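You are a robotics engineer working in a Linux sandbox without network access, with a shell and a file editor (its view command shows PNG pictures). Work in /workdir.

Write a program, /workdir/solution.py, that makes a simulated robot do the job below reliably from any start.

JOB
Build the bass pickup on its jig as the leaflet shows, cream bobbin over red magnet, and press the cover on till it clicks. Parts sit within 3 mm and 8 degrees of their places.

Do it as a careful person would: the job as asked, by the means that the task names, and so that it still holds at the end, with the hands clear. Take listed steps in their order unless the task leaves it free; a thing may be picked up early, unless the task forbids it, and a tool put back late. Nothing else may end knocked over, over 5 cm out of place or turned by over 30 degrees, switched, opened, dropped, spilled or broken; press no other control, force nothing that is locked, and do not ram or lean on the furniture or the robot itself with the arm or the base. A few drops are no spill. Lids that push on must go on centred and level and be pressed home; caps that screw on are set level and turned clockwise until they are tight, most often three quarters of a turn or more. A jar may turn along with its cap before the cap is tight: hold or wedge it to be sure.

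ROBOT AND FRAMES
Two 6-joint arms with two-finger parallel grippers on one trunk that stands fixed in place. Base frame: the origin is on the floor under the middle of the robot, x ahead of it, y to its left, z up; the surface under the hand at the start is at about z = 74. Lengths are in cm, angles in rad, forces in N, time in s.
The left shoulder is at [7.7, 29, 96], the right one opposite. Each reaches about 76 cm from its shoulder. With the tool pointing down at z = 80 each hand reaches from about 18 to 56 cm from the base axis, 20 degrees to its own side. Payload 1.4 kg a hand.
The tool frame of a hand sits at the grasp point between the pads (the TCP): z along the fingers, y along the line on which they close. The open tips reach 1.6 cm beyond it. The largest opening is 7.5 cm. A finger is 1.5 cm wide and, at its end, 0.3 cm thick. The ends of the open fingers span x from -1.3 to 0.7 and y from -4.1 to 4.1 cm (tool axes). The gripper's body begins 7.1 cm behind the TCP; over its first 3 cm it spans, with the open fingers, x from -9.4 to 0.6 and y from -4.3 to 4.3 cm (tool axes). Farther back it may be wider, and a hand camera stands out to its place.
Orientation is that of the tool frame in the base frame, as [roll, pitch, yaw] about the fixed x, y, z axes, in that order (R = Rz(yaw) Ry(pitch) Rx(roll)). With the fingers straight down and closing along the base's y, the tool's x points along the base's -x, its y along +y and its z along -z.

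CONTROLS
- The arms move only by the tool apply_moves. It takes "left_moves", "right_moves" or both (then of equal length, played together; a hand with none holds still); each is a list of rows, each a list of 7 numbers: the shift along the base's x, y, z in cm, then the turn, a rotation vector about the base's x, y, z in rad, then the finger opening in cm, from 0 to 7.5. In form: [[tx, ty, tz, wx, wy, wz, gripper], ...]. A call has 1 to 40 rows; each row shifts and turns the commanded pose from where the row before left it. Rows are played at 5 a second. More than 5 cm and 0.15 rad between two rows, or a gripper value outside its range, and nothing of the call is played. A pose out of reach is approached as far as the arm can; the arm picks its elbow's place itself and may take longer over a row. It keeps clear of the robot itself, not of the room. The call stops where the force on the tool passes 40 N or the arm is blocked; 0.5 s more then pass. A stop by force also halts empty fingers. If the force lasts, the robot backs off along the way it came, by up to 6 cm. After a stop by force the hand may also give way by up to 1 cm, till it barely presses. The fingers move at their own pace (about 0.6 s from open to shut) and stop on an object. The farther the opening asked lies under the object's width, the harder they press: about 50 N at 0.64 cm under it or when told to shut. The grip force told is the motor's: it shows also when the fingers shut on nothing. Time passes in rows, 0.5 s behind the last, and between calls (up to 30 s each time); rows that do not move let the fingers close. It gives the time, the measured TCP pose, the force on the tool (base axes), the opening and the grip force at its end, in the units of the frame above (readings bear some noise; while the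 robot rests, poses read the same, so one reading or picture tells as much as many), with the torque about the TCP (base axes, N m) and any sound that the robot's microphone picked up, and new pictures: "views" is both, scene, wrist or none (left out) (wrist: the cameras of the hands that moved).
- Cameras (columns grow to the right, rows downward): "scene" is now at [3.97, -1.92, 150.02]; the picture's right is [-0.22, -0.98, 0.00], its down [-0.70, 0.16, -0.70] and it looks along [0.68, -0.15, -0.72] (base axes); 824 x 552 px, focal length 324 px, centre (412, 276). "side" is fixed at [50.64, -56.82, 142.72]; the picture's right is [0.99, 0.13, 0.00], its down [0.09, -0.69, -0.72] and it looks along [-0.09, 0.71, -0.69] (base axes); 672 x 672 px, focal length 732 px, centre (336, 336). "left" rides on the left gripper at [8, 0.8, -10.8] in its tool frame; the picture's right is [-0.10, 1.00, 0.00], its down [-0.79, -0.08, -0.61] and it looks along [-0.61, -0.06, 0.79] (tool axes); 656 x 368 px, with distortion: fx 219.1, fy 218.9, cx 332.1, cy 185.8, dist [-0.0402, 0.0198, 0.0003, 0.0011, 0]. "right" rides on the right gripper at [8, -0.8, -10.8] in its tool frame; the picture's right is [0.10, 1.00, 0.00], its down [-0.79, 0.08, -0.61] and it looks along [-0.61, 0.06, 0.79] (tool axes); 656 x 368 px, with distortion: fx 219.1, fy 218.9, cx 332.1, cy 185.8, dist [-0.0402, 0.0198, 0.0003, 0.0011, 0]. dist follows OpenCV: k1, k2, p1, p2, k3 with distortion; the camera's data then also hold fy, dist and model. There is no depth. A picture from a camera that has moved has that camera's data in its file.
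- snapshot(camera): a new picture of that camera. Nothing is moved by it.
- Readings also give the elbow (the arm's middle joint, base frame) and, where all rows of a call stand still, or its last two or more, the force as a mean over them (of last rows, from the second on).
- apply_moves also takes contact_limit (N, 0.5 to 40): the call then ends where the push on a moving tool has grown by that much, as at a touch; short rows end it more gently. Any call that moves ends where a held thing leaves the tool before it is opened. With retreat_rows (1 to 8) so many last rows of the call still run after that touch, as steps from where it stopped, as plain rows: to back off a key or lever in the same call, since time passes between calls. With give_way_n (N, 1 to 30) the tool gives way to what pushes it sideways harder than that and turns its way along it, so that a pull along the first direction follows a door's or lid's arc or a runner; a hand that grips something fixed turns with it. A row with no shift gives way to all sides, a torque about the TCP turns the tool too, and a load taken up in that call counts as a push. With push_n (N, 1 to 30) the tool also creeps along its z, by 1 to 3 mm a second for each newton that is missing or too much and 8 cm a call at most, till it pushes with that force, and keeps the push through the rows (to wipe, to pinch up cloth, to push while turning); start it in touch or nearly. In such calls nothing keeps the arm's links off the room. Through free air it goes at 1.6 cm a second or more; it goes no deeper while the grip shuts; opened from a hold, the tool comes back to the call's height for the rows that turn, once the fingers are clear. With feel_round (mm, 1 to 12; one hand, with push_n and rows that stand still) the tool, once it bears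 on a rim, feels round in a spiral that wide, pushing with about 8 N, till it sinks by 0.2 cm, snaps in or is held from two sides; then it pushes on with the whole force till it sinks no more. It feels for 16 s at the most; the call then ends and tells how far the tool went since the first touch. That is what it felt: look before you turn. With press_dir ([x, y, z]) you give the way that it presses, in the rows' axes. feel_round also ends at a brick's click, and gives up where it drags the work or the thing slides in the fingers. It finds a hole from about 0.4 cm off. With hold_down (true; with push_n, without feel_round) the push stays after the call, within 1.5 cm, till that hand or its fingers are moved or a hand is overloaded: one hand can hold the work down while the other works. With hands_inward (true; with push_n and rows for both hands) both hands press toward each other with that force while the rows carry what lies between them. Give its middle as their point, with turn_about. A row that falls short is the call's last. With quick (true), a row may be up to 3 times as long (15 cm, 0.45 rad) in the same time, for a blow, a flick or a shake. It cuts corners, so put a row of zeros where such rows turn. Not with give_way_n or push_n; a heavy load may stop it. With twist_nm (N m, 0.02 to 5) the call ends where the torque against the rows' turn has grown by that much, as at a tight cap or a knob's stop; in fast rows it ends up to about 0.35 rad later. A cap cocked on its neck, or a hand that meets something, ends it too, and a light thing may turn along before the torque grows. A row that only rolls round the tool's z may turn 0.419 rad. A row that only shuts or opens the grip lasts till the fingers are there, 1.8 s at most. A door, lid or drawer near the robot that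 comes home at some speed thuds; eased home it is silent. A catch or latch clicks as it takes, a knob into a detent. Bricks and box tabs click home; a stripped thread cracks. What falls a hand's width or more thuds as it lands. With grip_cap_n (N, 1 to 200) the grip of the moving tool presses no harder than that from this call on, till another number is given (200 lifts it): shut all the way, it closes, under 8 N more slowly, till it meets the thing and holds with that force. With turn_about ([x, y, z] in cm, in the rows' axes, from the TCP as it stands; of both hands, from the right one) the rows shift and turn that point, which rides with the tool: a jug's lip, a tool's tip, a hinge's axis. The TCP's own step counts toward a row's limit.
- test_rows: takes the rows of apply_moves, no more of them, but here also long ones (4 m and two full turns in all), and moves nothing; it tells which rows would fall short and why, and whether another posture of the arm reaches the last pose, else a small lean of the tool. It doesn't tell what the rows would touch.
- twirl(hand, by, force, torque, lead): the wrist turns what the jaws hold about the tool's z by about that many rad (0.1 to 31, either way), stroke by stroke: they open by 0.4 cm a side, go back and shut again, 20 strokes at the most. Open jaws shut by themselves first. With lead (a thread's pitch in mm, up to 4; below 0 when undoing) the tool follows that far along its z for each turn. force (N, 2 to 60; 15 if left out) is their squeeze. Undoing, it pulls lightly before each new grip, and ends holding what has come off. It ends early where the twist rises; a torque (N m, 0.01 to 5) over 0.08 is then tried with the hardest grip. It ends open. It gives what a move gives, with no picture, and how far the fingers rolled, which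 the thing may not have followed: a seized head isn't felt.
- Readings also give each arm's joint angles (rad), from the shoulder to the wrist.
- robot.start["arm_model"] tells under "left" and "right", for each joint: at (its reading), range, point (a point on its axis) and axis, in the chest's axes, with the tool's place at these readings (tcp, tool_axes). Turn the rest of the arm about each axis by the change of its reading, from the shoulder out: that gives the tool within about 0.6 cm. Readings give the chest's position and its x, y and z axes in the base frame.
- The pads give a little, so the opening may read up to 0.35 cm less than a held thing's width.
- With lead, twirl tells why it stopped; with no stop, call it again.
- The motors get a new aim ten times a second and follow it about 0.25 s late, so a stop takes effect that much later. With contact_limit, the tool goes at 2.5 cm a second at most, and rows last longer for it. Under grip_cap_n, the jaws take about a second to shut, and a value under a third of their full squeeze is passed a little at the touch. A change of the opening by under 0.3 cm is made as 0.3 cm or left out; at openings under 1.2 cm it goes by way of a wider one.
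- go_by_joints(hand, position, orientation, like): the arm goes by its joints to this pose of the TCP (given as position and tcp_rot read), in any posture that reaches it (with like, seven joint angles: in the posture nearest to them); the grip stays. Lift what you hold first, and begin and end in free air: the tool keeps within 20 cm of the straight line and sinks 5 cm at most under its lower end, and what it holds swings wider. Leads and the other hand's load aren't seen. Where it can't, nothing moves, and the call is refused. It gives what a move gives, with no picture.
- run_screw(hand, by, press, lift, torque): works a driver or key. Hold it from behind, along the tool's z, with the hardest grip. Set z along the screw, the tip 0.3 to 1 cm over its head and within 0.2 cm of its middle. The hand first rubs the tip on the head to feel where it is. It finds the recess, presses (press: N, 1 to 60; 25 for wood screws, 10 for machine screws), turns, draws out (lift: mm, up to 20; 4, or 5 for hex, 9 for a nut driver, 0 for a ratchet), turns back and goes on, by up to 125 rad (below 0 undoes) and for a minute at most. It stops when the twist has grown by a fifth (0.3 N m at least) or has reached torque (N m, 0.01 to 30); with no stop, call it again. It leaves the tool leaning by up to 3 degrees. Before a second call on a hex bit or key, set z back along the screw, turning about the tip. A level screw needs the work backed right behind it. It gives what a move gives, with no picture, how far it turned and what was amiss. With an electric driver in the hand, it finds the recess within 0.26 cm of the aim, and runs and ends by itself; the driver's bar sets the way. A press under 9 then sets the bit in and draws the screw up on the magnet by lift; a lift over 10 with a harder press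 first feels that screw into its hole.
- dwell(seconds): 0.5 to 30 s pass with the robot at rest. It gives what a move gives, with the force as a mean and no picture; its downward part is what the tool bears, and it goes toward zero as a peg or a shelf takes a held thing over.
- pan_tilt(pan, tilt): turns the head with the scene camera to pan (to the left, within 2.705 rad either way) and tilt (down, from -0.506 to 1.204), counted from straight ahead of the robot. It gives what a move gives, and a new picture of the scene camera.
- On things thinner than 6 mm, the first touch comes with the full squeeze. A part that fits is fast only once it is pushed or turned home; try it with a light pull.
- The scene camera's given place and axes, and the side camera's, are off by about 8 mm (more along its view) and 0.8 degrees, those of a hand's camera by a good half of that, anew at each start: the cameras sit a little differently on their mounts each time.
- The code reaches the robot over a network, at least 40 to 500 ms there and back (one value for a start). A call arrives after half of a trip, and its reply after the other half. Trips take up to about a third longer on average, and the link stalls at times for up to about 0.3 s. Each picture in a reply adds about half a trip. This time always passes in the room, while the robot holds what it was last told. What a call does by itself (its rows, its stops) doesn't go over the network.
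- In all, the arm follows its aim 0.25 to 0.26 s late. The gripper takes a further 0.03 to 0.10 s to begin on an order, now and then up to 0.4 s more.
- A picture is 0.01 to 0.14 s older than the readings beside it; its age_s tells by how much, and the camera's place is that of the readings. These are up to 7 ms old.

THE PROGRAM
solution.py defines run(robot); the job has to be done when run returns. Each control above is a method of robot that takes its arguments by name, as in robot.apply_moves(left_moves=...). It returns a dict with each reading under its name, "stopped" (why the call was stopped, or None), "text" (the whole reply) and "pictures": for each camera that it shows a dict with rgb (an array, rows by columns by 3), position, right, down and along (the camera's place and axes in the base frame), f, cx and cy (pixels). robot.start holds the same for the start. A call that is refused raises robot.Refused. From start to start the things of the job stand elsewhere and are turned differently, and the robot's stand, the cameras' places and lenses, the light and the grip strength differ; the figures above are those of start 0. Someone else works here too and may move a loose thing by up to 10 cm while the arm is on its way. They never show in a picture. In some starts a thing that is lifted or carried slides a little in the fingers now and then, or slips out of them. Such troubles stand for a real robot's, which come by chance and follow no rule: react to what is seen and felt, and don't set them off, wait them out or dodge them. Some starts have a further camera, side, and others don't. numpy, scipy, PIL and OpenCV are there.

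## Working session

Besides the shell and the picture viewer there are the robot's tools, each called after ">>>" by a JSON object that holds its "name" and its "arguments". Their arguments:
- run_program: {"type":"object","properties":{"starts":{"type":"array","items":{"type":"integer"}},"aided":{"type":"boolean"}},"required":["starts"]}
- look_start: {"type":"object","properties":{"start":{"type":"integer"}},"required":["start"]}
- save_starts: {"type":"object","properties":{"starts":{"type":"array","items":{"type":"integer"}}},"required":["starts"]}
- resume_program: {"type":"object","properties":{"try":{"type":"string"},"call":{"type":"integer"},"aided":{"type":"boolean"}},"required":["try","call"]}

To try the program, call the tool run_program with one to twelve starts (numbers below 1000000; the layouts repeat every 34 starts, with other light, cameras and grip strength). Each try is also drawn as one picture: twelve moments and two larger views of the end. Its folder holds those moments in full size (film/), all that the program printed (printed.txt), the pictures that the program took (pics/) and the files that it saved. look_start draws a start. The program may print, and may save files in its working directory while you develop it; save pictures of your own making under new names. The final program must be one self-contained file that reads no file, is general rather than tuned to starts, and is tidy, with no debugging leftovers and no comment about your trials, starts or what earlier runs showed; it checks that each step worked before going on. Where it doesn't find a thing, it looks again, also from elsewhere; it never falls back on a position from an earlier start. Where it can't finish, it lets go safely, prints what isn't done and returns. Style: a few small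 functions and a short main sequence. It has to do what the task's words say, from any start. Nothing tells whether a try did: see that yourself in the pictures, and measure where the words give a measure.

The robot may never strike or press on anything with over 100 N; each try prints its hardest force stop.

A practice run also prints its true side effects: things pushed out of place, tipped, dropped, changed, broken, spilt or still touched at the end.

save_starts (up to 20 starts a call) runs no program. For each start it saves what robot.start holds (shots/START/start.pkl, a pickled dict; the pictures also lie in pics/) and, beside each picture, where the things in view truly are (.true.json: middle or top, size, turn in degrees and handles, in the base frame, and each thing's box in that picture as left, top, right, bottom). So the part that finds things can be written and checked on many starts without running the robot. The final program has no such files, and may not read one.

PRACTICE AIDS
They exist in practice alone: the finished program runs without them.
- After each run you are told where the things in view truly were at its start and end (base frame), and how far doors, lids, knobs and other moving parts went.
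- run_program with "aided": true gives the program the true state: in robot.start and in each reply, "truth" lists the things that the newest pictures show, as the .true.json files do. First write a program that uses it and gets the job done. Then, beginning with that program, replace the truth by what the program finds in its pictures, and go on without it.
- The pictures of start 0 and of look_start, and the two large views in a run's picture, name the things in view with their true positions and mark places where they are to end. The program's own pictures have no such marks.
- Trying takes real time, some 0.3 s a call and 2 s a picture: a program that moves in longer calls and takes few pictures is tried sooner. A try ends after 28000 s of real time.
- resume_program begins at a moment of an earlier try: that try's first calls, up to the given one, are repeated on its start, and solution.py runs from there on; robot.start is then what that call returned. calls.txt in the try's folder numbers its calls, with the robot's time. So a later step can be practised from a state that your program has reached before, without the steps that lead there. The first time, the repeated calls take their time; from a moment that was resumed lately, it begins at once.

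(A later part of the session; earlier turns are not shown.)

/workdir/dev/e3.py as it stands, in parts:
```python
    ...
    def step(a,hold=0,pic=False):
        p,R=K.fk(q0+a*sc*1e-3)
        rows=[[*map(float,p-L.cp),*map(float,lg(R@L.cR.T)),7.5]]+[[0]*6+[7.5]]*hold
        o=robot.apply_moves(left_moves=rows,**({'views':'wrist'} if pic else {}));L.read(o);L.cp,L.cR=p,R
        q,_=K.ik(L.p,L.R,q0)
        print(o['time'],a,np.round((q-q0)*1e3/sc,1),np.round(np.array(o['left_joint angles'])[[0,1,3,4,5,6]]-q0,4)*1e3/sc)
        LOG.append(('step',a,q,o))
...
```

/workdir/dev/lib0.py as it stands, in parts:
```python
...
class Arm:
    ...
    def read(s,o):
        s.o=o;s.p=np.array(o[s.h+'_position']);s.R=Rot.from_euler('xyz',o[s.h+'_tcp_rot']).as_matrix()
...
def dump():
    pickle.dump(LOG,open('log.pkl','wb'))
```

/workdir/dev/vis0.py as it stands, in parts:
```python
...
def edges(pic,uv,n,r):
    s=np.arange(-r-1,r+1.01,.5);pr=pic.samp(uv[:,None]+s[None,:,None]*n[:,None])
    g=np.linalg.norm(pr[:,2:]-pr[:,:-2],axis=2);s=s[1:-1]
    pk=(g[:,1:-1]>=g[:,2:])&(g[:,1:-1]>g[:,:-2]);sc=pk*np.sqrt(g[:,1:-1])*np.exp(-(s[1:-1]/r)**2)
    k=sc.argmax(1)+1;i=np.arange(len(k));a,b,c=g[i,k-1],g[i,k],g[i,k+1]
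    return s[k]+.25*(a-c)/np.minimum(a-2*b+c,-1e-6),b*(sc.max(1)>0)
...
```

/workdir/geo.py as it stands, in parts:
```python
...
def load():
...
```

View /workdir/runs/008_start0/film.png

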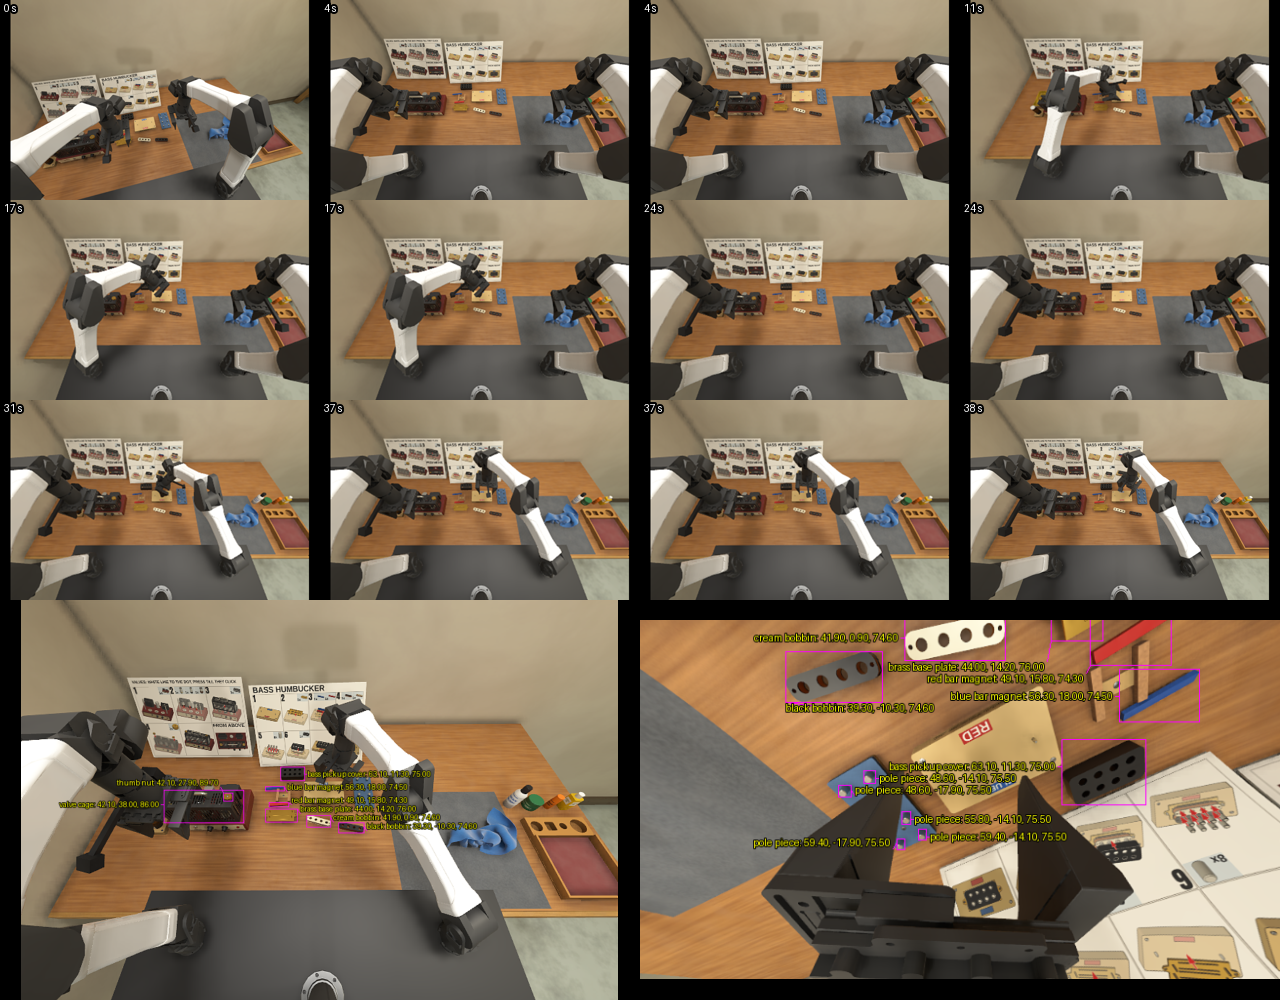

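```bash
mkdir -p /workdir/src && cd /workdir && cat > src/a_geom.py <<'E'
"""Builds a bass pickup on its jig with two soft-jointed arms.

The parts are found by colour and measured by fitting their edges in the hand
cameras' pictures. Every grasp and every placing is checked, and tried again
where it has failed. Lengths are in cm; poses are 4 x 4 matrices.
"""
from itertools import product

import cv2
import numpy as np
from numpy.linalg import inv, norm
from scipy.linalg import block_diag
from scipy.spatial import ConvexHull
from scipy.spatial.transform import Rotation

TABLE = 74.0
UP = np.array([0.0, 0.0, 1.0])
RNG = np.random.default_rng(0)


# ---------------------------------------------------------------- geometry

def unit(v):
    return v / np.maximum(norm(v, axis=-1, keepdims=True), 1e-12)


def pose(place=(0, 0, 0), turn=(0, 0, 0)):
    """A pose from a place and a rotation matrix or vector."""
    turn = np.array(turn, float)
    T = np.eye(4)
    T[:3, :3] = turn if turn.ndim == 2 else cv2.Rodrigues(turn)[0]
    T[:3, 3] = place
    return T


def spin(axis, degrees):
    return pose(turn=np.eye(3)[axis] * np.radians(degrees))


def level(x, y, z, yaw):
    return pose((x, y, z)) @ spin(2, yaw)


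def heading(T):
    return np.degrees(np.arctan2(T[1, 0], T[0, 0]))


def apply(T, points):
    return np.asarray(points) @ T[:3, :3].T + T[:3, 3]


def nudge(T, step):
    """T shifted by step[:3] and turned by step[3:] about its own origin."""
    moved = pose(turn=step[3:]) @ T
    moved[:3, 3] = T[:3, 3] + step[:3]
    return moved


def gap(A, B):
    """The step that nudges A onto B."""
    turn = Rotation.from_matrix(B[:3, :3] @ A[:3, :3].T).as_rotvec()
    return np.r_[B[:3, 3] - A[:3, 3], turn]


def doubt(*sd):
    """A pose covariance from three deviations in cm and three in degrees."""
    return np.diag(np.r_[sd[:3], np.radians(sd[3:])] ** 2)


# ------------------------------------------------------------------ shapes
# An edge sample is a row: point, direction, the normals of the two faces that
# meet there, and a radius where it stands for the side of a rod.

def line(a, b, count, face=UP, other=None, radius=0.0):
    a, b = np.array(a, float), np.array(b, float)
    along = np.linspace(0, 1, count + 2)[1:-1]
    rest = np.r_[unit(b - a), face, face if other is None else other, radius]
    return np.c_[a + np.outer(along, b - a), np.tile(rest, (count, 1))]


def arc(x, y, z, radius, count, start=0.0, span=360.0, foot=False):
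    angle = np.radians(start + span * (np.arange(count) + 0.5) / count)
    out = np.c_[np.cos(angle), np.sin(angle), 0 * angle]
    face = out if foot else 0 * out + UP
    return np.c_[radius * out + (x, y, z), np.cross(UP, out), face, face, 0 * angle]


def outline(length, width, z, radius=0.0, y=0.0, foot=False, pitch=0.4):
    """The rim of a rounded rectangle: a top face, or the foot of its walls."""
    rows = []
    for k, (sx, sy) in enumerate([(1, 1), (-1, 1), (-1, -1), (1, -1)]):
        corner = np.array([sx * (length / 2 - radius), y + sy * (width / 2 - radius), z])
        out = spin(2, 90 * k)[:3, 0]
        run = (length if k % 2 else width) - 2 * radius
        end = corner + radius * out
        rows.append(line(end - run * np.cross(UP, out), end, round(run / pitch), out if foot else UP))
        if radius:
            rows.append(arc(*corner, radius, round(5 * radius), 90 * k, 90, foot))
    return np.vstack(rows)


def rod(x, y, z0, z1, radius, count):
    return np.vstack([line((x, y, z0), (x, y, z1), count, radius=s * radius) for s in (1, -1)])


def block(length, width, z0, z1, x=0.0, y=0.0):
    return np.array(list(product((x - length / 2, x + length / 2), (y - width / 2, y + width / 2), (z0, z1))))


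def bar_edges(size):
    rows = []
    for axis, sa, sb in product(range(3), (1, -1), (1, -1)):
        along, a, b = np.roll(np.eye(3), -axis, 0)
        middle, half = (sa * a + sb * b) * size / 2, along * size / 2
        rows.append(line(middle - half, middle + half, max(2, round(size[axis] / 0.4)), sa * a, sb * b))
    return np.vstack(rows)


def plate_edges():
    rows = []
    for sx, sy in product((1, -1), repeat=2):
        rim = np.array([(0, 2.5), (4.66, 2.5), (4.66, 0.81), (5.5, 0.51)]) * (sx, sy)
        rows += [line((*a, 0.125), (*b, 0.125), n) for a, b, n in zip(rim, rim[1:], (11, 5, 2))]
        rows += [rod(3.9 * sx, 1.1 * sy, 0.2, 1.25, 0.15, 3), arc(5.2 * sx, 0, 0.125, 0.23, 4, 90 - 90 * sy, 180)]
    return np.vstack(rows)


def finger_edges(opening):
    rows = []
    for s in (1, -1):
        path = np.array([(-3.333, 0, -2.5), (-0.709, 0, 1.315), (0.706, 0, 1.315), (0.706, 0.234, 1.315),
                         (0.706, 0.708, -1.355), (0.706, 2.2, -4.916)])
        path[:, 1] = s * (path[:, 1] + opening / 2)
        rows += [line(a, b, n, (1, 0, 0)) for a, b, n in zip(path, path[1:], (16, 0, 1, 10, 16))]
    return np.vstack(rows)


def finger_hulls(opening):
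    cuts = [(1.32, -0.71, 0.24), (-1.36, -2.55, 0.71), (-4.9, -4.6, 2.2), (-7.0, -6.0, 2.8)]
    return [np.array([(x, s * (opening / 2 + y), z) for z, back, thick in pair
                      for x, y in ((0.71, 0), (0.71, thick), (back, 0), (back, 0.2))])
            for s in (1, -1) for pair in (cuts[:2], cuts[1:])]


POLE_X = 1.95 * np.array([-1.5, -0.5, 0.5, 1.5])
GRIPPER_BODY = block(10.1, 11.0, -11.0, -6.9, x=-4.35)
SIZES = dict(jig=(15, 9.6, 2.0), tray=(14, 7, 1.15), plate=(9.3, 5.0, 0.25), magnet=(7.2, 1.2, 0.6),
             bobbin=(8.6, 2.1, 1.2), cover=(9.15, 4.83, 2.1), pole=(0.95, 0.95, 1.8))
EDGES = dict(
    jig=[outline(15, 9.6, 1, 0.5, pitch=0.5)]
    + [e for s in (1, -1) for e in (outline(3.4, 1.29, 1, y=3.72 * s), arc(-6.6 * s, 3.6 * s, 1, 0.35, 8),
                                    rod(5.2 * s, 0, 1.1, 1.8, 0.195, 3))],
    tray=[outline(14, 7, 0.575, 0.4, pitch=0.5)],
    plate=[plate_edges()],
    magnet=[bar_edges(np.array(SIZES["magnet"]))],
    bobbin=[outline(8.6, 2.11, 0.6, 0.85)] + [arc(x, 0, 0.6, 0.485, 12) for x in POLE_X]
    + [arc(x, 0, 0.6, 0.17, 6) for x in (3.9, -3.9)],
    cover=[outline(9.15, 4.83, 1.05, 0.77), outline(9.15, 4.83, -1.05, 0.77, foot=True)]
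    + [arc(x, y, 1.05, 0.527, 10) for x, y in product(POLE_X, (1.1, -1.1))],
    pole=[rod(0, 0, -0.85, 0.85, 0.475, 8), arc(0, 0, 0.9, 0.44, 14), arc(0, 0, -0.87, 0.46, 14, foot=True)])
E
python3 - <<'E'
import pickle,numpy as np,json,glob,cv2
exec(open('/workdir/src/a_geom.py').read())
np.set_printoptions(precision=2,suppress=True,linewidth=160)
out={}
for d in sorted(glob.glob('runs/008_start*')):
    n=int(d.split('start')[1]);tr=json.load(open(f'shots/{n}/pics/000_scene.true.json'))['things']
    for cam in('side','left','right'):
        tr+=json.load(open(f'shots/{n}/pics/000_{cam}.true.json'))['things']
    tr={t['name']:t for t in tr}
    L=pickle.load(open(d+'/log.pkl','rb'));c=[e for e in L if e[0]=='pic'][0][2]['pictures']['scene']
    T=pose(c['position'],np.array([c['right'],c['down'],c['along']]).T)
    xs,ys=np.meshgrid(np.arange(20,76,.125),np.arange(-35,40,.125),indexing='ij')
    X=apply(inv(T),np.c_[xs.ravel(),ys.ravel(),0*xs.ravel()+75]);uv=(X[:,:2]/X[:,2:]*c['f']+[c['cx'],c['cy']]).astype(np.float32).reshape(*xs.shape,2)
    im=cv2.remap(c['rgb'],uv,None,cv2.INTER_LINEAR)
    out[n]=im[::-1,::-1]
ims=list(out.values());cv2.imwrite('m0.png',np.vstack([np.hstack(ims[i:i+3]) for i in(0,3)])[...,::-1])
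E
```

```text
(no output)
```

View /workdir/m0.png

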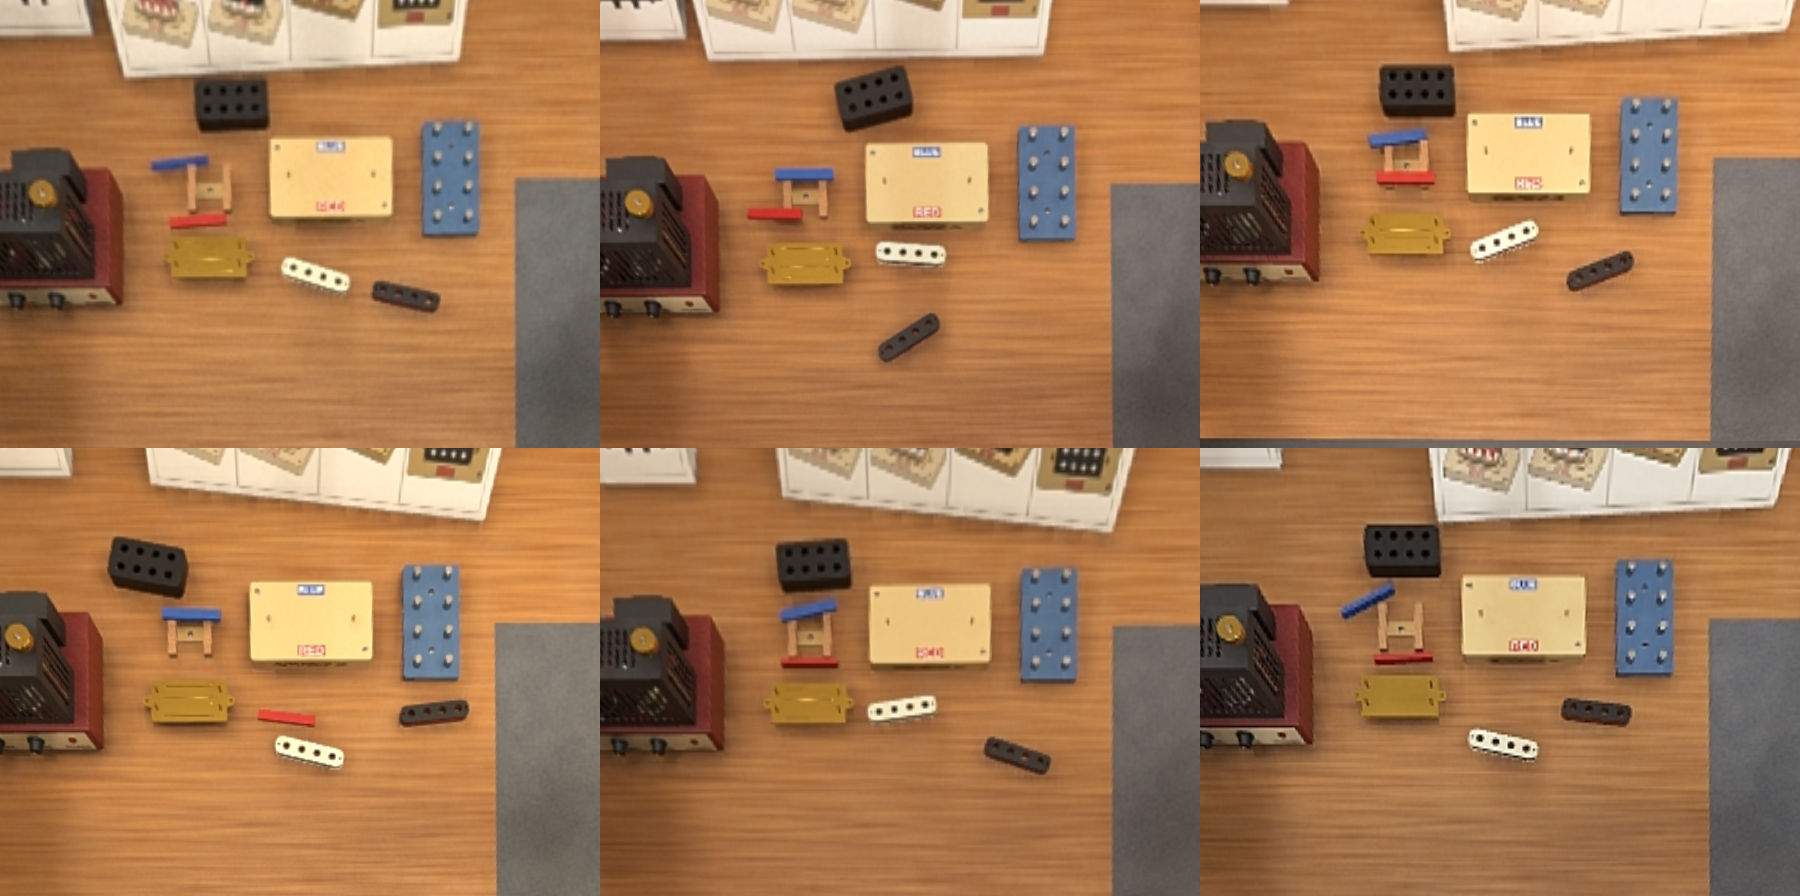

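```bash
cd /workdir && cat > src/b_vision.py <<'E'


# ------------------------------------------------------------------ vision

# Colour against the bench's wood: brightness, red over green, green over blue.
COLOURS = dict(jig=(0.45, -0.27, -0.17), tray=(-0.1, -0.85, -0.9), plate=(-0.1, -0.22, 0.55),
               red=(-0.6, 0.95, -0.55), blue=(-0.2, -0.85, -1.25), cream=(0.65, -0.4, -0.45),
               black=(-0.7, -0.3, -0.5), cover=(-0.8, -0.35, -0.5), amplifier=(-0.7, 0.55, -0.55))


class Estimate:
    def __init__(self, place, cov):
        self.pose, self.cov = place, cov


class Thing(Estimate):
    """Its pose is in the bench's frame, or in the holder's while it is held."""

    def __init__(self, name, kind):
        super().__init__(None, np.zeros((6, 6)))
        self.name, self.kind, self.size = name, kind, np.array(SIZES[kind], float)
        self.edges = np.vstack(EDGES[kind])
        self.hull = block(*self.size[:2], -self.size[2] / 2, self.size[2] / 2)
        self.holder, self.match = None, 0.0


class View:
    """One picture with its lens, and the camera's pose as the robot reads it."""

    def __init__(self, shot):
        self.focal = np.array([shot["f"], shot.get("fy", shot["f"])])
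        self.centre = np.array([shot["cx"], shot["cy"]])
        self.lens = np.array(shot.get("dist", [0] * 5), float)
        axes = np.array([shot["right"], shot["down"], shot["along"]]).T
        self.pose = pose(shot["position"], Rotation.from_matrix(axes).as_matrix())
        self.image = cv2.GaussianBlur(np.asarray(shot["rgb"], np.float32), (0, 0), 0.6)

    def project(self, points):
        x, y = (points[:, :2] / np.maximum(points[:, 2:], 0.5)).T
        k1, k2, p1, p2 = self.lens[:4]
        r = np.minimum(x * x + y * y, 5)
        k = 1 + k1 * r + k2 * r * r
        bent = np.c_[x * k + 2 * p1 * x * y + p2 * (r + 2 * x * x), y * k + 2 * p2 * x * y + p1 * (r + 2 * y * y)]
        return bent * self.focal + self.centre

    def inside(self, pixels):
        return ((pixels > 3) & (pixels < np.array(self.image.shape[1::-1]) - 4)).all(-1)

    def sample(self, pixels):
        return cv2.remap(self.image, pixels.astype(np.float32), None, cv2.INTER_CUBIC, borderMode=cv2.BORDER_REPLICATE)

    def tints(self, pixels):
        """Colours at these pixels, relative to the wood in the picture."""
        axes = np.array([[1 / 3, 1, 0], [1 / 3, -1, 1], [1 / 3, 0, -1]])
        every = np.log(self.image[::3, ::3].reshape(-1, 3) + 8) @ axes
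        wood = (abs(every[:, 1] - 0.43) < 0.17) & (abs(every[:, 2] - 0.58) < 0.27) & (every[:, 0] > 4.2)
        usual = np.median(every[wood], 0) if wood.sum() > 200 else (4.85, 0.42, 0.58)
        return np.log(np.maximum(self.sample(pixels), 0) + 8) @ axes - usual


def hidden(points, hull):
    """Which of these points, in the camera's frame, lie behind the convex hull."""
    planes = ConvexHull(hull).equations
    rate = points @ planes[:, :3].T
    depth = -planes[:, 3] / np.where(abs(rate) < 1e-9, 1e-9, rate)
    enter, leave = np.where(rate < 0, depth, -9).max(1), np.where(rate >= 0, depth, 9).min(1)
    return (enter < leave) & (enter < 0.99) & (leave > 0)


def likeness(tints, name):
    off = (tints - COLOURS[name]) / (0.45, 0.2, 0.27)
    if name in ("red", "blue", "tray"):
        off /= 1.6
    return np.exp(-0.5 * (off ** 2).sum(-1))


def find(view, camera, thing, middle, reach, hulls=()):
    """The best level pose of a thing by colour and outline, near middle, and its score."""
    cell = 0.2
    rise = 0 if thing.kind in ("magnet", "cover") else thing.size[2] / 2
    ticks = np.arange(-reach - 6, reach + 6, cell)
    grid = np.stack(np.meshgrid(ticks, ticks, [rise], indexing="ij"), -1)[:, :, 0] + middle
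    points = apply(inv(camera), grid.reshape(-1, 3))
    pixels = view.project(points)
    seen = view.inside(pixels) & (points[:, 2] > 2)
    for hull in hulls:
        seen[seen] = ~hidden(points[seen], hull)
    alike = likeness(view.tints(pixels.reshape(len(ticks), -1, 2)), thing.name)
    alike = np.where(seen.reshape(alike.shape), np.minimum(2 * alike, 1), 0.3).astype(np.float32)
    away = norm(grid[..., :2] - middle[:2], axis=-1)
    handicap = np.where(away > reach, 9, 0.1 * away / reach)
    half = int(thing.size[0] / 2 / cell) + 12
    u, v = np.mgrid[-half:half + 1, -half:half + 1] * cell
    best = (-9, None)
    for yaw in np.arange(0, 180, 3):
        c, s = np.cos(np.radians(yaw)), np.sin(np.radians(yaw))
        beyond = np.maximum(abs(c * u + s * v) - thing.size[0] / 2, abs(c * v - s * u) - thing.size[1] / 2)
        core = np.clip(0.5 - beyond / cell, 0, 1)
        ring = np.clip(0.5 - (beyond - 0.9) / cell, 0, 1) - core
        score = cv2.filter2D(alike, -1, core / core.sum() - ring / ring.sum()) - handicap
        at = np.unravel_index(score.argmax(), score.shape)
        if score[at] > best[0]:
            best = (score[at], level(*grid[at][:2], middle[2], yaw))
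    return best[1], best[0]


def trace(view, edges, T):
    """Camera points, pixels and picture normals of edge samples, and which face the camera."""
    points, along = apply(T, edges[:, :3]), edges[:, 3:6] @ T[:3, :3].T
    points = points + edges[:, 12:] * unit(np.cross(along, points))
    pixels = view.project(points)
    run = view.project(points + 0.01 * along) - pixels
    sight = unit(points) @ T[:3, :3]
    facing = np.minimum((edges[:, 6:9] * sight).sum(1), (edges[:, 9:12] * sight).sum(1)) < -0.12
    facing = np.where(edges[:, 12] != 0, norm(np.cross(edges[:, 3:6], sight), axis=1) > 0.4, facing)
    return points, pixels, unit(np.c_[run[:, 1], -run[:, 0]]), facing & (points[:, 2] > 2) & view.inside(pixels)


def edge_peaks(view, pixels, normals, radius):
    """The four strongest picture edges along each normal: offsets in pixels and weights."""
    steps = np.arange(-radius - 1.5, radius + 1.6, 0.5)
    path = pixels[:, None] + steps[None, :, None] * normals[:, None]
    side = 0.8 * np.c_[-normals[:, 1], normals[:, 0]][:, None]
    one, two = view.sample(path + side), view.sample(path - side)
    slope = norm((one + two)[:, 2:] - (one + two)[:, :-2], axis=2) / 2
    strength = np.maximum(slope - 0.5 * norm(one - two, axis=2)[:, 1:-1], 0)[:, 1:-1]
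    a, b, c = slope[:, :-2], slope[:, 1:-1], slope[:, 2:]
    weight = ((b > a) & (b >= c)) * strength ** 1.5 / (strength ** 1.5 + 40)
    offset = steps[2:-2] + 0.25 * np.clip((a - c) / np.minimum(a - 2 * b + c, -1e-6), -1, 1)
    top = np.argsort(-weight, 1)[:, :4]
    return np.take_along_axis(offset, top, 1), np.take_along_axis(weight, top, 1)


def align(slopes, offsets, weights, prior, home, starts, widths):
    """From many starts, the step that lays most samples on picture edges."""
    steps = starts
    for width in widths:
        near = weights * np.exp(-0.5 * ((offsets - (steps @ slopes.T)[..., None]) / width) ** 2)
        share = near / (near.sum(2, keepdims=True) + 0.25) / (width + 0.15) ** 2
        info = (slopes.T * share.sum(2)[:, None]) @ slopes + prior
        steps = np.linalg.solve(info, ((share * offsets).sum(2) @ slopes + prior @ home)[..., None])[..., 0]
    match = (weights * np.exp(-0.5 * ((offsets - (steps @ slopes.T)[..., None]) / 0.7) ** 2)).max(2)
    best = (match.sum(1) - 0.25 * (((steps - home) @ prior) * (steps - home)).sum(1)).argmax()
    return steps[best], inv(info[best]), match[best]


def fit(view, hand, things, blockers, free, guesses=None):
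    """Fit the things' edges in a hand's picture by moving the free estimates within their doubt.

    Returns the new pose and covariance of each free estimate, and sets each thing's match.
    """
    def in_camera(x, which):
        moved = {e: nudge(e.pose, step) for e, step in zip(free, x.reshape(-1, 6))}
        to_camera = inv(moved.get(hand.eye, hand.eye.pose))
        from_bench = to_camera @ inv(moved.get(hand, hand.pose))
        return [(to_camera if t.holder is hand else from_bench) @ moved.get(t, t.pose) for t in which]

    def pixels_at(x):
        return np.vstack([trace(view, t.edges, T)[1] for t, T in zip(things, in_camera(x, things))])

    def linearise(x):
        traces = [trace(view, t.edges, T) for t, T in zip(things, in_camera(x, things))]
        points, pixels, normals, seen = map(np.concatenate, zip(*traces))
        for blocker, T in zip(blockers, in_camera(x, blockers)):
            test = seen & np.repeat([t is not blocker for t in things], counts)
            seen[test] = ~hidden(points[test], apply(T, blocker.hull))
        moves = np.stack([pixels_at(x + d) - pixels for d in 1e-5 * np.eye(len(x))], -1) / 1e-5
        return pixels, normals, seen, moves

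    counts = [len(t.edges) for t in things]
    cov = block_diag(*[e.cov for e in free]) + 1e-9 * np.eye(6 * len(free))
    x, prior, spread = np.zeros(len(cov)), inv(cov), cov
    for _ in range(3 if guesses else 0):
        pixels, _, _, moves = linearise(x)
        base = inv(hand.pose @ hand.eye.pose)
        aims = [trace(view, t.edges, base @ guesses.get(t, t.pose))[1] for t in things]
        use = np.repeat([t in guesses for t in things], counts) & view.inside(np.vstack(aims))
        A, b = moves[use].reshape(-1, len(x)), (np.vstack(aims) - pixels)[use].ravel()
        trust = 0.25 * len(guesses) / max(use.sum(), 1)
        spread = inv(trust * A.T @ A + prior)
        x = x + spread @ (trust * A.T @ b - prior @ x)
    for scale, tries, widths in ((1, 80, (3, 3, 2, 2, 1.4, 1, 0.8)), (0.35, 30, (1.5, 1.2, 1, 0.8, 0.7)),
                                 (0, 1, (0.9, 0.7, 0.6, 0.5)), (0, 1, (0.6, 0.5, 0.5))):
        pixels, normals, seen, moves = linearise(x)
        if seen.sum() < 5:
            match, result = np.zeros(seen.sum()), cov
            break
        slopes = np.einsum("ni,nid->nd", normals[seen], moves[seen])
        starts = scale * RNG.standard_normal((tries, len(x))) @ np.linalg.cholesky(spread).T
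        starts[0] = 0
        radius = np.clip(2.5 * (starts @ slopes.T).std(), 3, 16)
        step, result, match = align(slopes, *edge_peaks(view, pixels[seen], normals[seen], radius),
                                    prior, -x, starts, widths)
        x = x + step
    owner = np.repeat(np.arange(len(things)), counts)[seen]
    for k, thing in enumerate(things):
        thing.seen = (owner == k).sum()
        thing.match = match[owner == k].sum() / max(thing.seen, 8)
    return {e: (nudge(e.pose, x[6 * k:6 * k + 6]), result[6 * k:6 * k + 6, 6 * k:6 * k + 6]) for k, e in enumerate(free)}
E
cat > t5.py <<'E'
import pickle,json,glob,time
for f in('a_geom','b_vision'):exec(open(f'src/{f}.py').read())
np.set_printoptions(precision=2,suppress=True,linewidth=160)
SIZES['amplifier']=(14.5,3.5,4.5);EDGES['amplifier']=EDGES['tray']
KIND=dict(jig='jig',tray='tray',plate='plate',red='magnet',blue='magnet',cream='bobbin',black='bobbin',cover='cover',amplifier='amplifier')
Z=dict(jig=75,tray=74.575,plate=75.325,red=74.6,blue=74.6,cream=74.6,black=74.6,cover=75.05,amplifier=76.25)
NM=dict(plate='brass base plate',red='red bar magnet',blue='blue bar magnet',cream='cream bobbin',black='black bobbin',cover='bass pickup cover')
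def truth(n):
    tr=[]
    for cam in('scene','side','left','right'):tr+=json.load(open(f'shots/{n}/pics/000_{cam}.true.json'))['things']
    tr={t['name']:t for t in tr};o={k:(np.array(tr[v]['centre']),tr[v]['yaw'],tr[v]['tilt']) for k,v in NM.items()}
    o['jig']=(np.array([53.5,-1,75]),90,0);o['tray']=(np.array([54,-16,74.6]),0,0);o['amplifier']=(np.array([42.7,25.2,76]),0,0);return o
if __name__=='__main__':
  C={k:[] for k in KIND}
  for d in sorted(glob.glob('runs/008_start*')):
    n=int(d.split('start')[1]);tr=truth(n)
    L=pickle.load(open(d+'/log.pkl','rb'));v=View([e for e in L if e[0]=='pic'][0][2]['pictures']['scene']);s='';t0=time.time()
    for k in KIND:
        t=Thing(k,KIND[k]);T,sc=find(v,v.pose,t,np.array([46,3,Z[k]]),28)
        e=T[:2,3]-tr[k][0][:2]
        if k=='jig':e0=e;s+=f'{e0}'
        s+=f' {k[:3]} {sc:.2f} {norm(e-e0):.1f}/{(heading(T)-tr[k][1]+90)%180-90:.0f}'
        P=np.array([[a*t.size[0],b*t.size[1],0 if t.kind in('magnet','cover') else t.size[2]/2] for a in np.linspace(-.4,.4,15) for b in np.linspace(-.35,.35,5)])
        C[k].append(np.median(v.tints(v.project(apply(inv(v.pose)@T,P))[None])[0],0))
    print(n,s,round(time.time()-t0,1))
  for k in C:print(k,np.mean(C[k],0),np.std(C[k],0),COLOURS[k])
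E
python3 t5.py
```

```text
0 [-0.5 -0.4] jig 0.46 0.0/0 tra 0.75 0.1/0 pla 0.64 0.1/0 red 0.60 0.4/2 blu 0.27 0.2/0 cre 0.69 0.1/-1 bla 0.66 0.2/1 cov 0.64 0.6/-2 amp 0.44 3.2/6 3.4
15 [-1.1  0.2] jig 0.46 0.0/0 tra 0.76 0.1/0 pla 0.65 0.4/0 red 0.72 0.1/5 blu 0.74 0.4/0 cre 0.69 0.3/2 bla 0.69 0.4/1 cov 0.71 0.6/1 amp 0.47 2.9/6 3.5
16 [2.3 0. ] jig 0.44 0.0/0 tra 0.74 0.2/0 pla 0.63 0.1/0 red 0.71 0.6/0 blu 0.65 0.9/-10 cre 0.68 0.1/-1 bla 0.64 0.2/0 cov 0.66 1.1/-1 amp 0.47 3.4/6 3.3
22 [0.1 2. ] jig 0.50 0.0/0 tra 0.78 0.1/0 pla 0.66 0.1/0 red 0.69 0.1/1 blu 0.76 0.6/-1 cre 0.68 0.2/-1 bla 0.64 0.1/0 cov 0.69 0.6/-1 amp 0.48 3.0/6 3.5
26 [-0.3 -0.2] jig 0.53 0.0/0 tra 0.75 0.1/0 pla 0.64 0.2/0 red 0.40 0.4/0 blu 0.66 0.7/0 cre 0.72 0.1/1 bla 0.63 0.1/1 cov 0.71 0.4/-1 amp 0.45 2.9/6 3.5
28 [0.7 0.6] jig 0.44 0.0/0 tra 0.76 0.2/0 pla 0.62 0.1/0 red 0.53 0.1/0 blu 0.53 0.4/0 cre 0.68 0.3/0 bla 0.63 0.2/0 cov 0.68 0.7/0 amp 0.44 3.4/6 3.4
29 [ 0.1 -1. ] jig 0.44 0.0/0 tra 0.74 0.2/0 pla 0.63 0.2/0 red 0.55 0.3/0 blu 0.62 0.4/1 cre 0.65 0.1/1 bla 0.63 0.1/-2 cov 0.71 0.7/1 amp 0.41 3.3/6 3.4
3 [-0.5  0.4] jig 0.45 0.0/0 tra 0.75 0.1/0 pla 0.65 0.1/0 red 0.67 0.4/2 blu 0.27 0.4/3 cre 0.67 0.1/0 bla 0.68 0.2/1 cov 0.69 0.5/-1 amp 0.45 3.0/6 3.5
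30 [-0.1  0.4] jig 0.41 0.0/0 tra 0.74 0.1/0 pla 0.64 0.1/0 red 0.60 0.2/1 blu 0.63 0.1/-2 cre 0.65 0.1/0 bla 0.66 0.2/-1 cov 0.64 0.9/2 amp 0.47 3.2/6 3.4
31 [1.1 0.6] jig 0.52 0.0/0 tra 0.75 0.5/0 pla 0.67 0.5/0 red 0.71 0.7/-1 blu 0.64 0.5/0 cre 0.71 0.3/-1 bla 0.58 0.4/-1 cov 0.65 0.5/-1 amp 0.47 3.2/6 3.4
32 [ 0.5 -0.4] jig 0.34 0.0/3 tra 0.70 0.7/0 pla 0.55 0.5/0 red 0.63 0.5/-5 blu 0.70 0.8/0 cre 0.64 0.4/2 bla 0.63 0.5/1 cov 0.68 1.3/0 amp 0.44 3.2/6 3.4
6 [-0.5 -0.4] jig 0.52 0.0/0 tra 0.77 0.2/0 pla 0.71 0.2/0 red 0.77 0.4/-1 blu 0.73 0.6/-1 cre 0.71 0.1/0 bla 0.65 0.4/1 cov 0.66 0.2/1 amp 0.43 2.6/6 3.4
jig [ 0.51 -0.24 -0.13] [0.01 0.03 0.03] (0.45, -0.27, -0.17)
tray [ 0.06 -0.58 -0.69] [0.01 0.01 0.01] (-0.1, -0.85, -0.9)
plate [-0.06 -0.09  0.41] [0.04 0.   0.01] (-0.1, -0.22, 0.55)
red [-0.25  0.66 -0.3 ] [0.13 0.05 0.04] (-0.6, 0.95, -0.55)
blue [-0.09 -0.57 -0.91] [0.1  0.1  0.05] (-0.2, -0.85, -1.25)
cream [ 0.66 -0.35 -0.36] [0.03 0.02 0.03] (0.65, -0.4, -0.45)
black [-0.58 -0.19 -0.38] [0.04 0.03 0.02] (-0.7, -0.3, -0.5)
cover [-0.74 -0.28 -0.41] [0.06 0.01 0.01] (-0.8, -0.35, -0.5)
amplifier [-0.55  0.36 -0.36] [0.03 0.01 0.01] (-0.7, 0.55, -0.55)
```

```bash
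cd /workdir && python3 - <<'E'
s=open('src/b_vision.py').read()
a=s.index('COLOURS = ');b=s.index('class View')
s=s[:a]+'''COLOURS = dict(jig=(0.5, -0.24, -0.13), tray=(0.0, -0.6, -0.7), plate=(-0.05, -0.12, 0.41),
               red=(-0.35, 0.72, -0.33), blue=(-0.2, -0.6, -0.92), cream=(0.68, -0.35, -0.38),
               black=(-0.55, -0.24, -0.4), cover=(-0.8, -0.28, -0.41), amplifier=(-0.55, 0.36, -0.36))


class Body:
    """A pose and its covariance, in the bench's frame or in that of the hand that holds it."""

    def __init__(self, edges=None, hull=None, holder=None):
        self.pose, self.cov = np.eye(4), np.zeros((6, 6))
        self.edges, self.hull, self.holder = edges, hull, holder
        self.match, self.seen = 0.0, 0


class Thing(Body):
    def __init__(self, name, kind):
        self.name, self.kind, self.size = name, kind, np.array(SIZES[kind], float)
        super().__init__(np.vstack(EDGES[kind]), block(*self.size[:2], -self.size[2] / 2, self.size[2] / 2))


'''+s[b:]
s=s.replace('''    off = (tints - COLOURS[name]) / (0.45, 0.2, 0.27)
    if name in ("red", "blue", "tray"):
        off /= 1.6
    return np.exp(-0.5 * (off ** 2).sum(-1))''','''    colour = np.array(COLOURS[name])
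    leeway = np.r_[0.25 if colour[0] > 0.4 else 0.45, np.full(2, 0.06 + 0.22 * norm(colour[1:]))]
    return np.exp(-0.5 * (((tints - colour) / leeway) ** 2).sum(-1))''')
open('src/b_vision.py','w').write(s)
E
cat > t6.py <<'E'
from t5 import *
def draw(v,hand,things,z=1):
    im=cv2.resize(np.clip(v.image,0,255).astype(np.uint8)[...,::-1],None,fx=z,fy=z,interpolation=cv2.INTER_CUBIC)
    for t in things:
        T=inv(hand.eye.pose)@(np.eye(4) if t.holder is hand else inv(hand.pose))@t.pose
        _,uv,_,ok=trace(v,t.edges,T)
        for u in uv[ok]:cv2.circle(im,tuple(np.round(((u+.5)*z-.5)*16).astype(int)),10,(0,255,0),-1,cv2.LINE_AA,4)
    return im
MOUNT=dict(left=pose((7.98,.78,-10.8),Rotation.from_matrix([[-.098,-.787,-.609],[.995,-.077,-.06],[0,-.612,.791]]).as_matrix()),right=pose((7.96,-.77,-10.78),Rotation.from_matrix([[.097,-.787,-.609],[.995,.077,.059],[0,-.612,.791]]).as_matrix()))
def reading(o,h):return pose(o[h+'_position'],Rotation.from_euler('xyz',o[h+'_tcp_rot']).as_matrix())
if __name__=='__main__':
  C={k:[] for k in KIND};DATA=[]
  for d in sorted(glob.glob('runs/008_start*')):
    n=int(d.split('start')[1]);tr=truth(n);ims=[]
    L=[e for e in pickle.load(open(d+'/log.pkl','rb')) if e[0]=='pic'][1:]
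    W={k:Thing(k,KIND[k]) for k in KIND if k!='amplifier'}
    for k,t in W.items():t.pose=level(*tr[k][0][:2],Z[k] if k not in('red','blue') else tr[k][0][2],tr[k][1])
    for h in('left','right'):
        P=[(View(e[2]['pictures'][h]),e[2]) for e in L if e[1]==h]
        Ms=[inv(reading(o,h))@v.pose for v,o in P];M=pose(np.mean([m[:3,3] for m in Ms],0),Rotation.from_matrix([m[:3,:3] for m in Ms]).mean().as_matrix())
        hand=Body();hand.eye=Body();s=f'{n} {h} '
        for v,o in P[:2]+P[-2:]:
            hand.eye.pose=MOUNT[h];hand.eye.cov=doubt(.3,.3,.55,.4,.4,.4)
            f=Body(finger_edges(o[h+'_opening']),holder=hand);r=fit(v,hand,[f],[],[hand.eye])
            s+=f'{gap(MOUNT[h],r[hand.eye][0])*[1,1,1,57,57,57]} {f.match:.2f}'
            if v is P[0][0]:E=r[hand.eye][0]
        if n in(0,15,16):print(s)
        hand.eye.pose=E;bl=[Body(hull=x,holder=hand) for x in finger_hulls(7.5)+[GRIPPER_BODY]];s='';last=np.zeros(6)
        for v,o in P:
            R=v.pose@inv(M);hand.pose=nudge(R,last);hand.cov=doubt(1.2,1.2,1.2,3,3,3) if v is P[0][0] else doubt(.7,.7,.7,2.5,2.5,2.5);t0=time.time()
            cam=hand.pose@E;hulls=[apply(inv(E),b.hull) for b in bl];G={}
            for k in('jig','tray','plate'):
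                g,sc=find(v,cam,W[k],W[k].pose[:3,3],6,hulls)
                if abs((heading(g)-heading(W[k].pose)+90)%360-90)>90:g=g@spin(2,180)
                if sc>.35:G[W[k]]=g
            th=[W[k] for k in W if k not in('red','blue')]
            for t in th[1:]:t.cov=doubt(.05,.05,.03,.1,.1,.5)
            r=fit(v,hand,th,bl+th,[hand]+th[1:],G);hand.pose,hand.cov=r[hand];last=gap(R,hand.pose)
            s+=f' {len(G)}:{max(t.match for t in th):.2f}/{sum(t.match*t.seen for t in th)/sum(t.seen for t in th):.2f}'
            DATA.append((n,h,np.array(o[h+'_joint angles']),R,hand.pose,hand.cov,sum(t.match*t.seen for t in th)/sum(t.seen for t in th)))
            ims.append(draw(v,hand,th))
            for k,t in W.items():
                Pp=np.array([[a*t.size[0],b*t.size[1],0 if t.kind in('magnet','cover') else t.size[2]/2] for a in np.linspace(-.4,.4,15) for b in np.linspace(-.35,.35,5)])
                X=apply(inv(hand.pose@E)@t.pose,Pp);ok=v.inside(v.project(X))
                for x in hulls:ok&=~hidden(X,x)
                if ok.mean()>.7:C[k].append(np.median(v.tints(v.project(X[ok])[None])[0],0))
        print(n,h,s,round(time.time()-t0,1))
    cv2.imwrite(f'/tmp/o{n}.png',np.vstack([np.hstack((ims+[ims[0]*0]*2)[i:i+3]) for i in(0,3,6,9)]))
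  for k in W:print(k,np.median(C[k],0),np.percentile(C[k],3,0),np.percentile(C[k],97,0))
  pickle.dump(DATA,open('err.pkl','wb'))
E
python3 t6.py
```

```text
0 left [ 0.56  0.55 -0.07  0.1   0.02 -0.09] 0.87[ 0.56  0.54 -0.12  0.12  0.1  -0.21] 0.78[ 0.56  0.52 -0.07  0.07  0.08 -0.22] 0.87[ 0.57  0.54 -0.09  0.15  0.07 -0.18] 0.79
0 left  3:0.89/0.77 1:0.89/0.83 3:0.88/0.76 2:0.89/0.78 0.7
0 right [-0.71  0.18  0.48  0.15 -0.27 -0.28] 0.82[-0.71  0.19  0.48  0.17 -0.25 -0.23] 0.87[-0.71  0.18  0.46  0.1  -0.2  -0.28] 0.77[-0.72  0.19  0.47  0.21 -0.21 -0.26] 0.79
0 right  3:0.83/0.66 2:0.82/0.72 1:0.79/0.64 1:0.68/0.54 3:0.80/0.70 2:0.87/0.70 0.7
15 left [ 0.29 -0.58  0.1  -0.2   0.27  0.31] 0.83[ 0.27 -0.53  0.04  0.02  0.42  0.35] 0.77[ 0.29 -0.57  0.09 -0.14  0.25  0.32] 0.76[ 0.28 -0.57  0.08 -0.09  0.36  0.28] 0.76
15 left  3:0.75/0.69 1:0.82/0.68 3:0.80/0.70 2:0.73/0.67 0.7
15 right [ 0.26  0.15  0.07 -0.56  0.18  0.09] 0.87[ 0.25  0.15  0.06 -0.54  0.27  0.09] 0.91[ 0.25  0.16  0.06 -0.54  0.28  0.11] 0.87[ 0.25  0.15  0.05 -0.55  0.28  0.09] 0.78
15 right  3:0.95/0.83 2:0.94/0.85 1:0.95/0.81 1:0.94/0.68 3:0.96/0.82 2:0.96/0.88 0.6
16 left [ 0.61 -0.04 -0.07  0.03 -0.1   0.1 ] 0.87[ 0.6  -0.01 -0.14  0.16  0.04  0.14] 0.79[ 0.61 -0.05 -0.08  0.07 -0.06  0.05] 0.86[ 0.59 -0.03 -0.11  0.13  0.07  0.09] 0.82
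16 left  3:0.83/0.74 1:0.86/0.78 3:0.84/0.73 2:0.83/0.74 0.6
16 right [-0.44 -0.12  0.34 -0.64  0.07  0.28] 0.87[-0.44 -0.13  0.35 -0.67  0.06  0.26] 0.88[-0.44 -0.13  0.35 -0.65  0.09  0.24] 0.81[-0.44 -0.11  0.34 -0.61  0.06  0.29] 0.85
16 right  3:0.92/0.80 2:0.88/0.83 1:0.90/0.75 1:0.93/0.75 3:0.93/0.82 3:0.95/0.83 0.7
22 left  3:0.87/0.76 1:0.89/0.82 3:0.84/0.71 2:0.84/0.74 0.6
22 right  3:0.88/0.71 2:0.83/0.73 2:0.83/0.68 1:0.71/0.61 3:0.89/0.71 3:0.82/0.71 0.7
26 left  3:0.81/0.76 1:0.89/0.80 3:0.88/0.76 2:0.87/0.72 0.6
26 right  3:0.86/0.72 2:0.84/0.76 1:0.82/0.69 1:0.91/0.68 3:0.88/0.76 3:0.88/0.74 0.7
28 left  3:0.84/0.75 1:0.88/0.81 3:0.91/0.73 2:0.84/0.76 0.6
28 right  3:0.96/0.79 2:0.87/0.82 1:0.92/0.78 1:0.89/0.75 3:0.96/0.80 3:0.88/0.81 0.7
29 left  2:0.95/0.84 1:0.94/0.91 3:0.90/0.83 2:0.93/0.83 0.6
29 right  3:0.95/0.83 2:0.88/0.84 2:0.95/0.81 1:0.86/0.79 3:0.96/0.82 3:0.94/0.83 0.6
3 left  3:0.89/0.82 1:0.90/0.85 3:0.92/0.80 2:0.92/0.82 0.6
3 right  3:0.90/0.80 2:0.87/0.81 1:0.92/0.78 1:0.85/0.75 3:0.88/0.81 2:0.92/0.84 0.6
30 left  3:0.87/0.76 1:0.87/0.82 3:0.93/0.71 2:0.85/0.75 0.6
30 right  3:0.92/0.73 2:0.85/0.73 1:0.87/0.75 1:0.93/0.67 3:0.92/0.76 3:0.82/0.73 0.6
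31 left  3:0.94/0.85 1:0.94/0.89 3:0.95/0.86 2:0.94/0.83 0.6
31 right  3:0.79/0.67 2:0.81/0.67 1:0.80/0.64 1:0.74/0.57 3:0.81/0.71 3:0.84/0.71 0.7
32 left  3:0.88/0.81 1:0.92/0.86 3:0.93/0.79 2:0.88/0.82 0.6
32 right  3:0.94/0.79 2:0.86/0.80 1:0.92/0.78 1:0.91/0.76 3:0.94/0.80 2:0.88/0.82 0.7
6 left  3:0.91/0.82 1:0.94/0.87 3:0.94/0.81 2:0.95/0.81 0.6
6 right  3:0.93/0.76 2:0.85/0.76 1:0.89/0.73 1:0.79/0.65 3:0.94/0.79 3:0.94/0.52 0.7
jig [ 0.3  -0.18 -0.07] [ 0.21 -0.3  -0.16] [ 0.51 -0.16 -0.03]
tray [-0.06 -0.57 -0.68] [-0.41 -0.59 -0.7 ] [ 0.08 -0.51 -0.63]
plate [-0.24 -0.07  0.42] [-0.58 -0.21  0.3 ] [ 0.24 -0.01  0.49]
red [-0.37  0.77 -0.33] [-0.73  0.47 -0.39] [-0.07  0.86 -0.19]
blue [-0.22 -0.69 -0.95] [-0.82 -0.78 -1.  ] [-0.03 -0.49 -0.88]
cream [ 0.62 -0.34 -0.34] [ 0.51 -0.42 -0.46] [ 0.72 -0.29 -0.28]
black [-0.42 -0.29 -0.42] [-0.72 -0.32 -0.45] [-0.09 -0.21 -0.36]
cover [-0.84 -0.25 -0.37] [-1.24 -0.28 -0.4 ] [-0.64 -0.1  -0.28]
```

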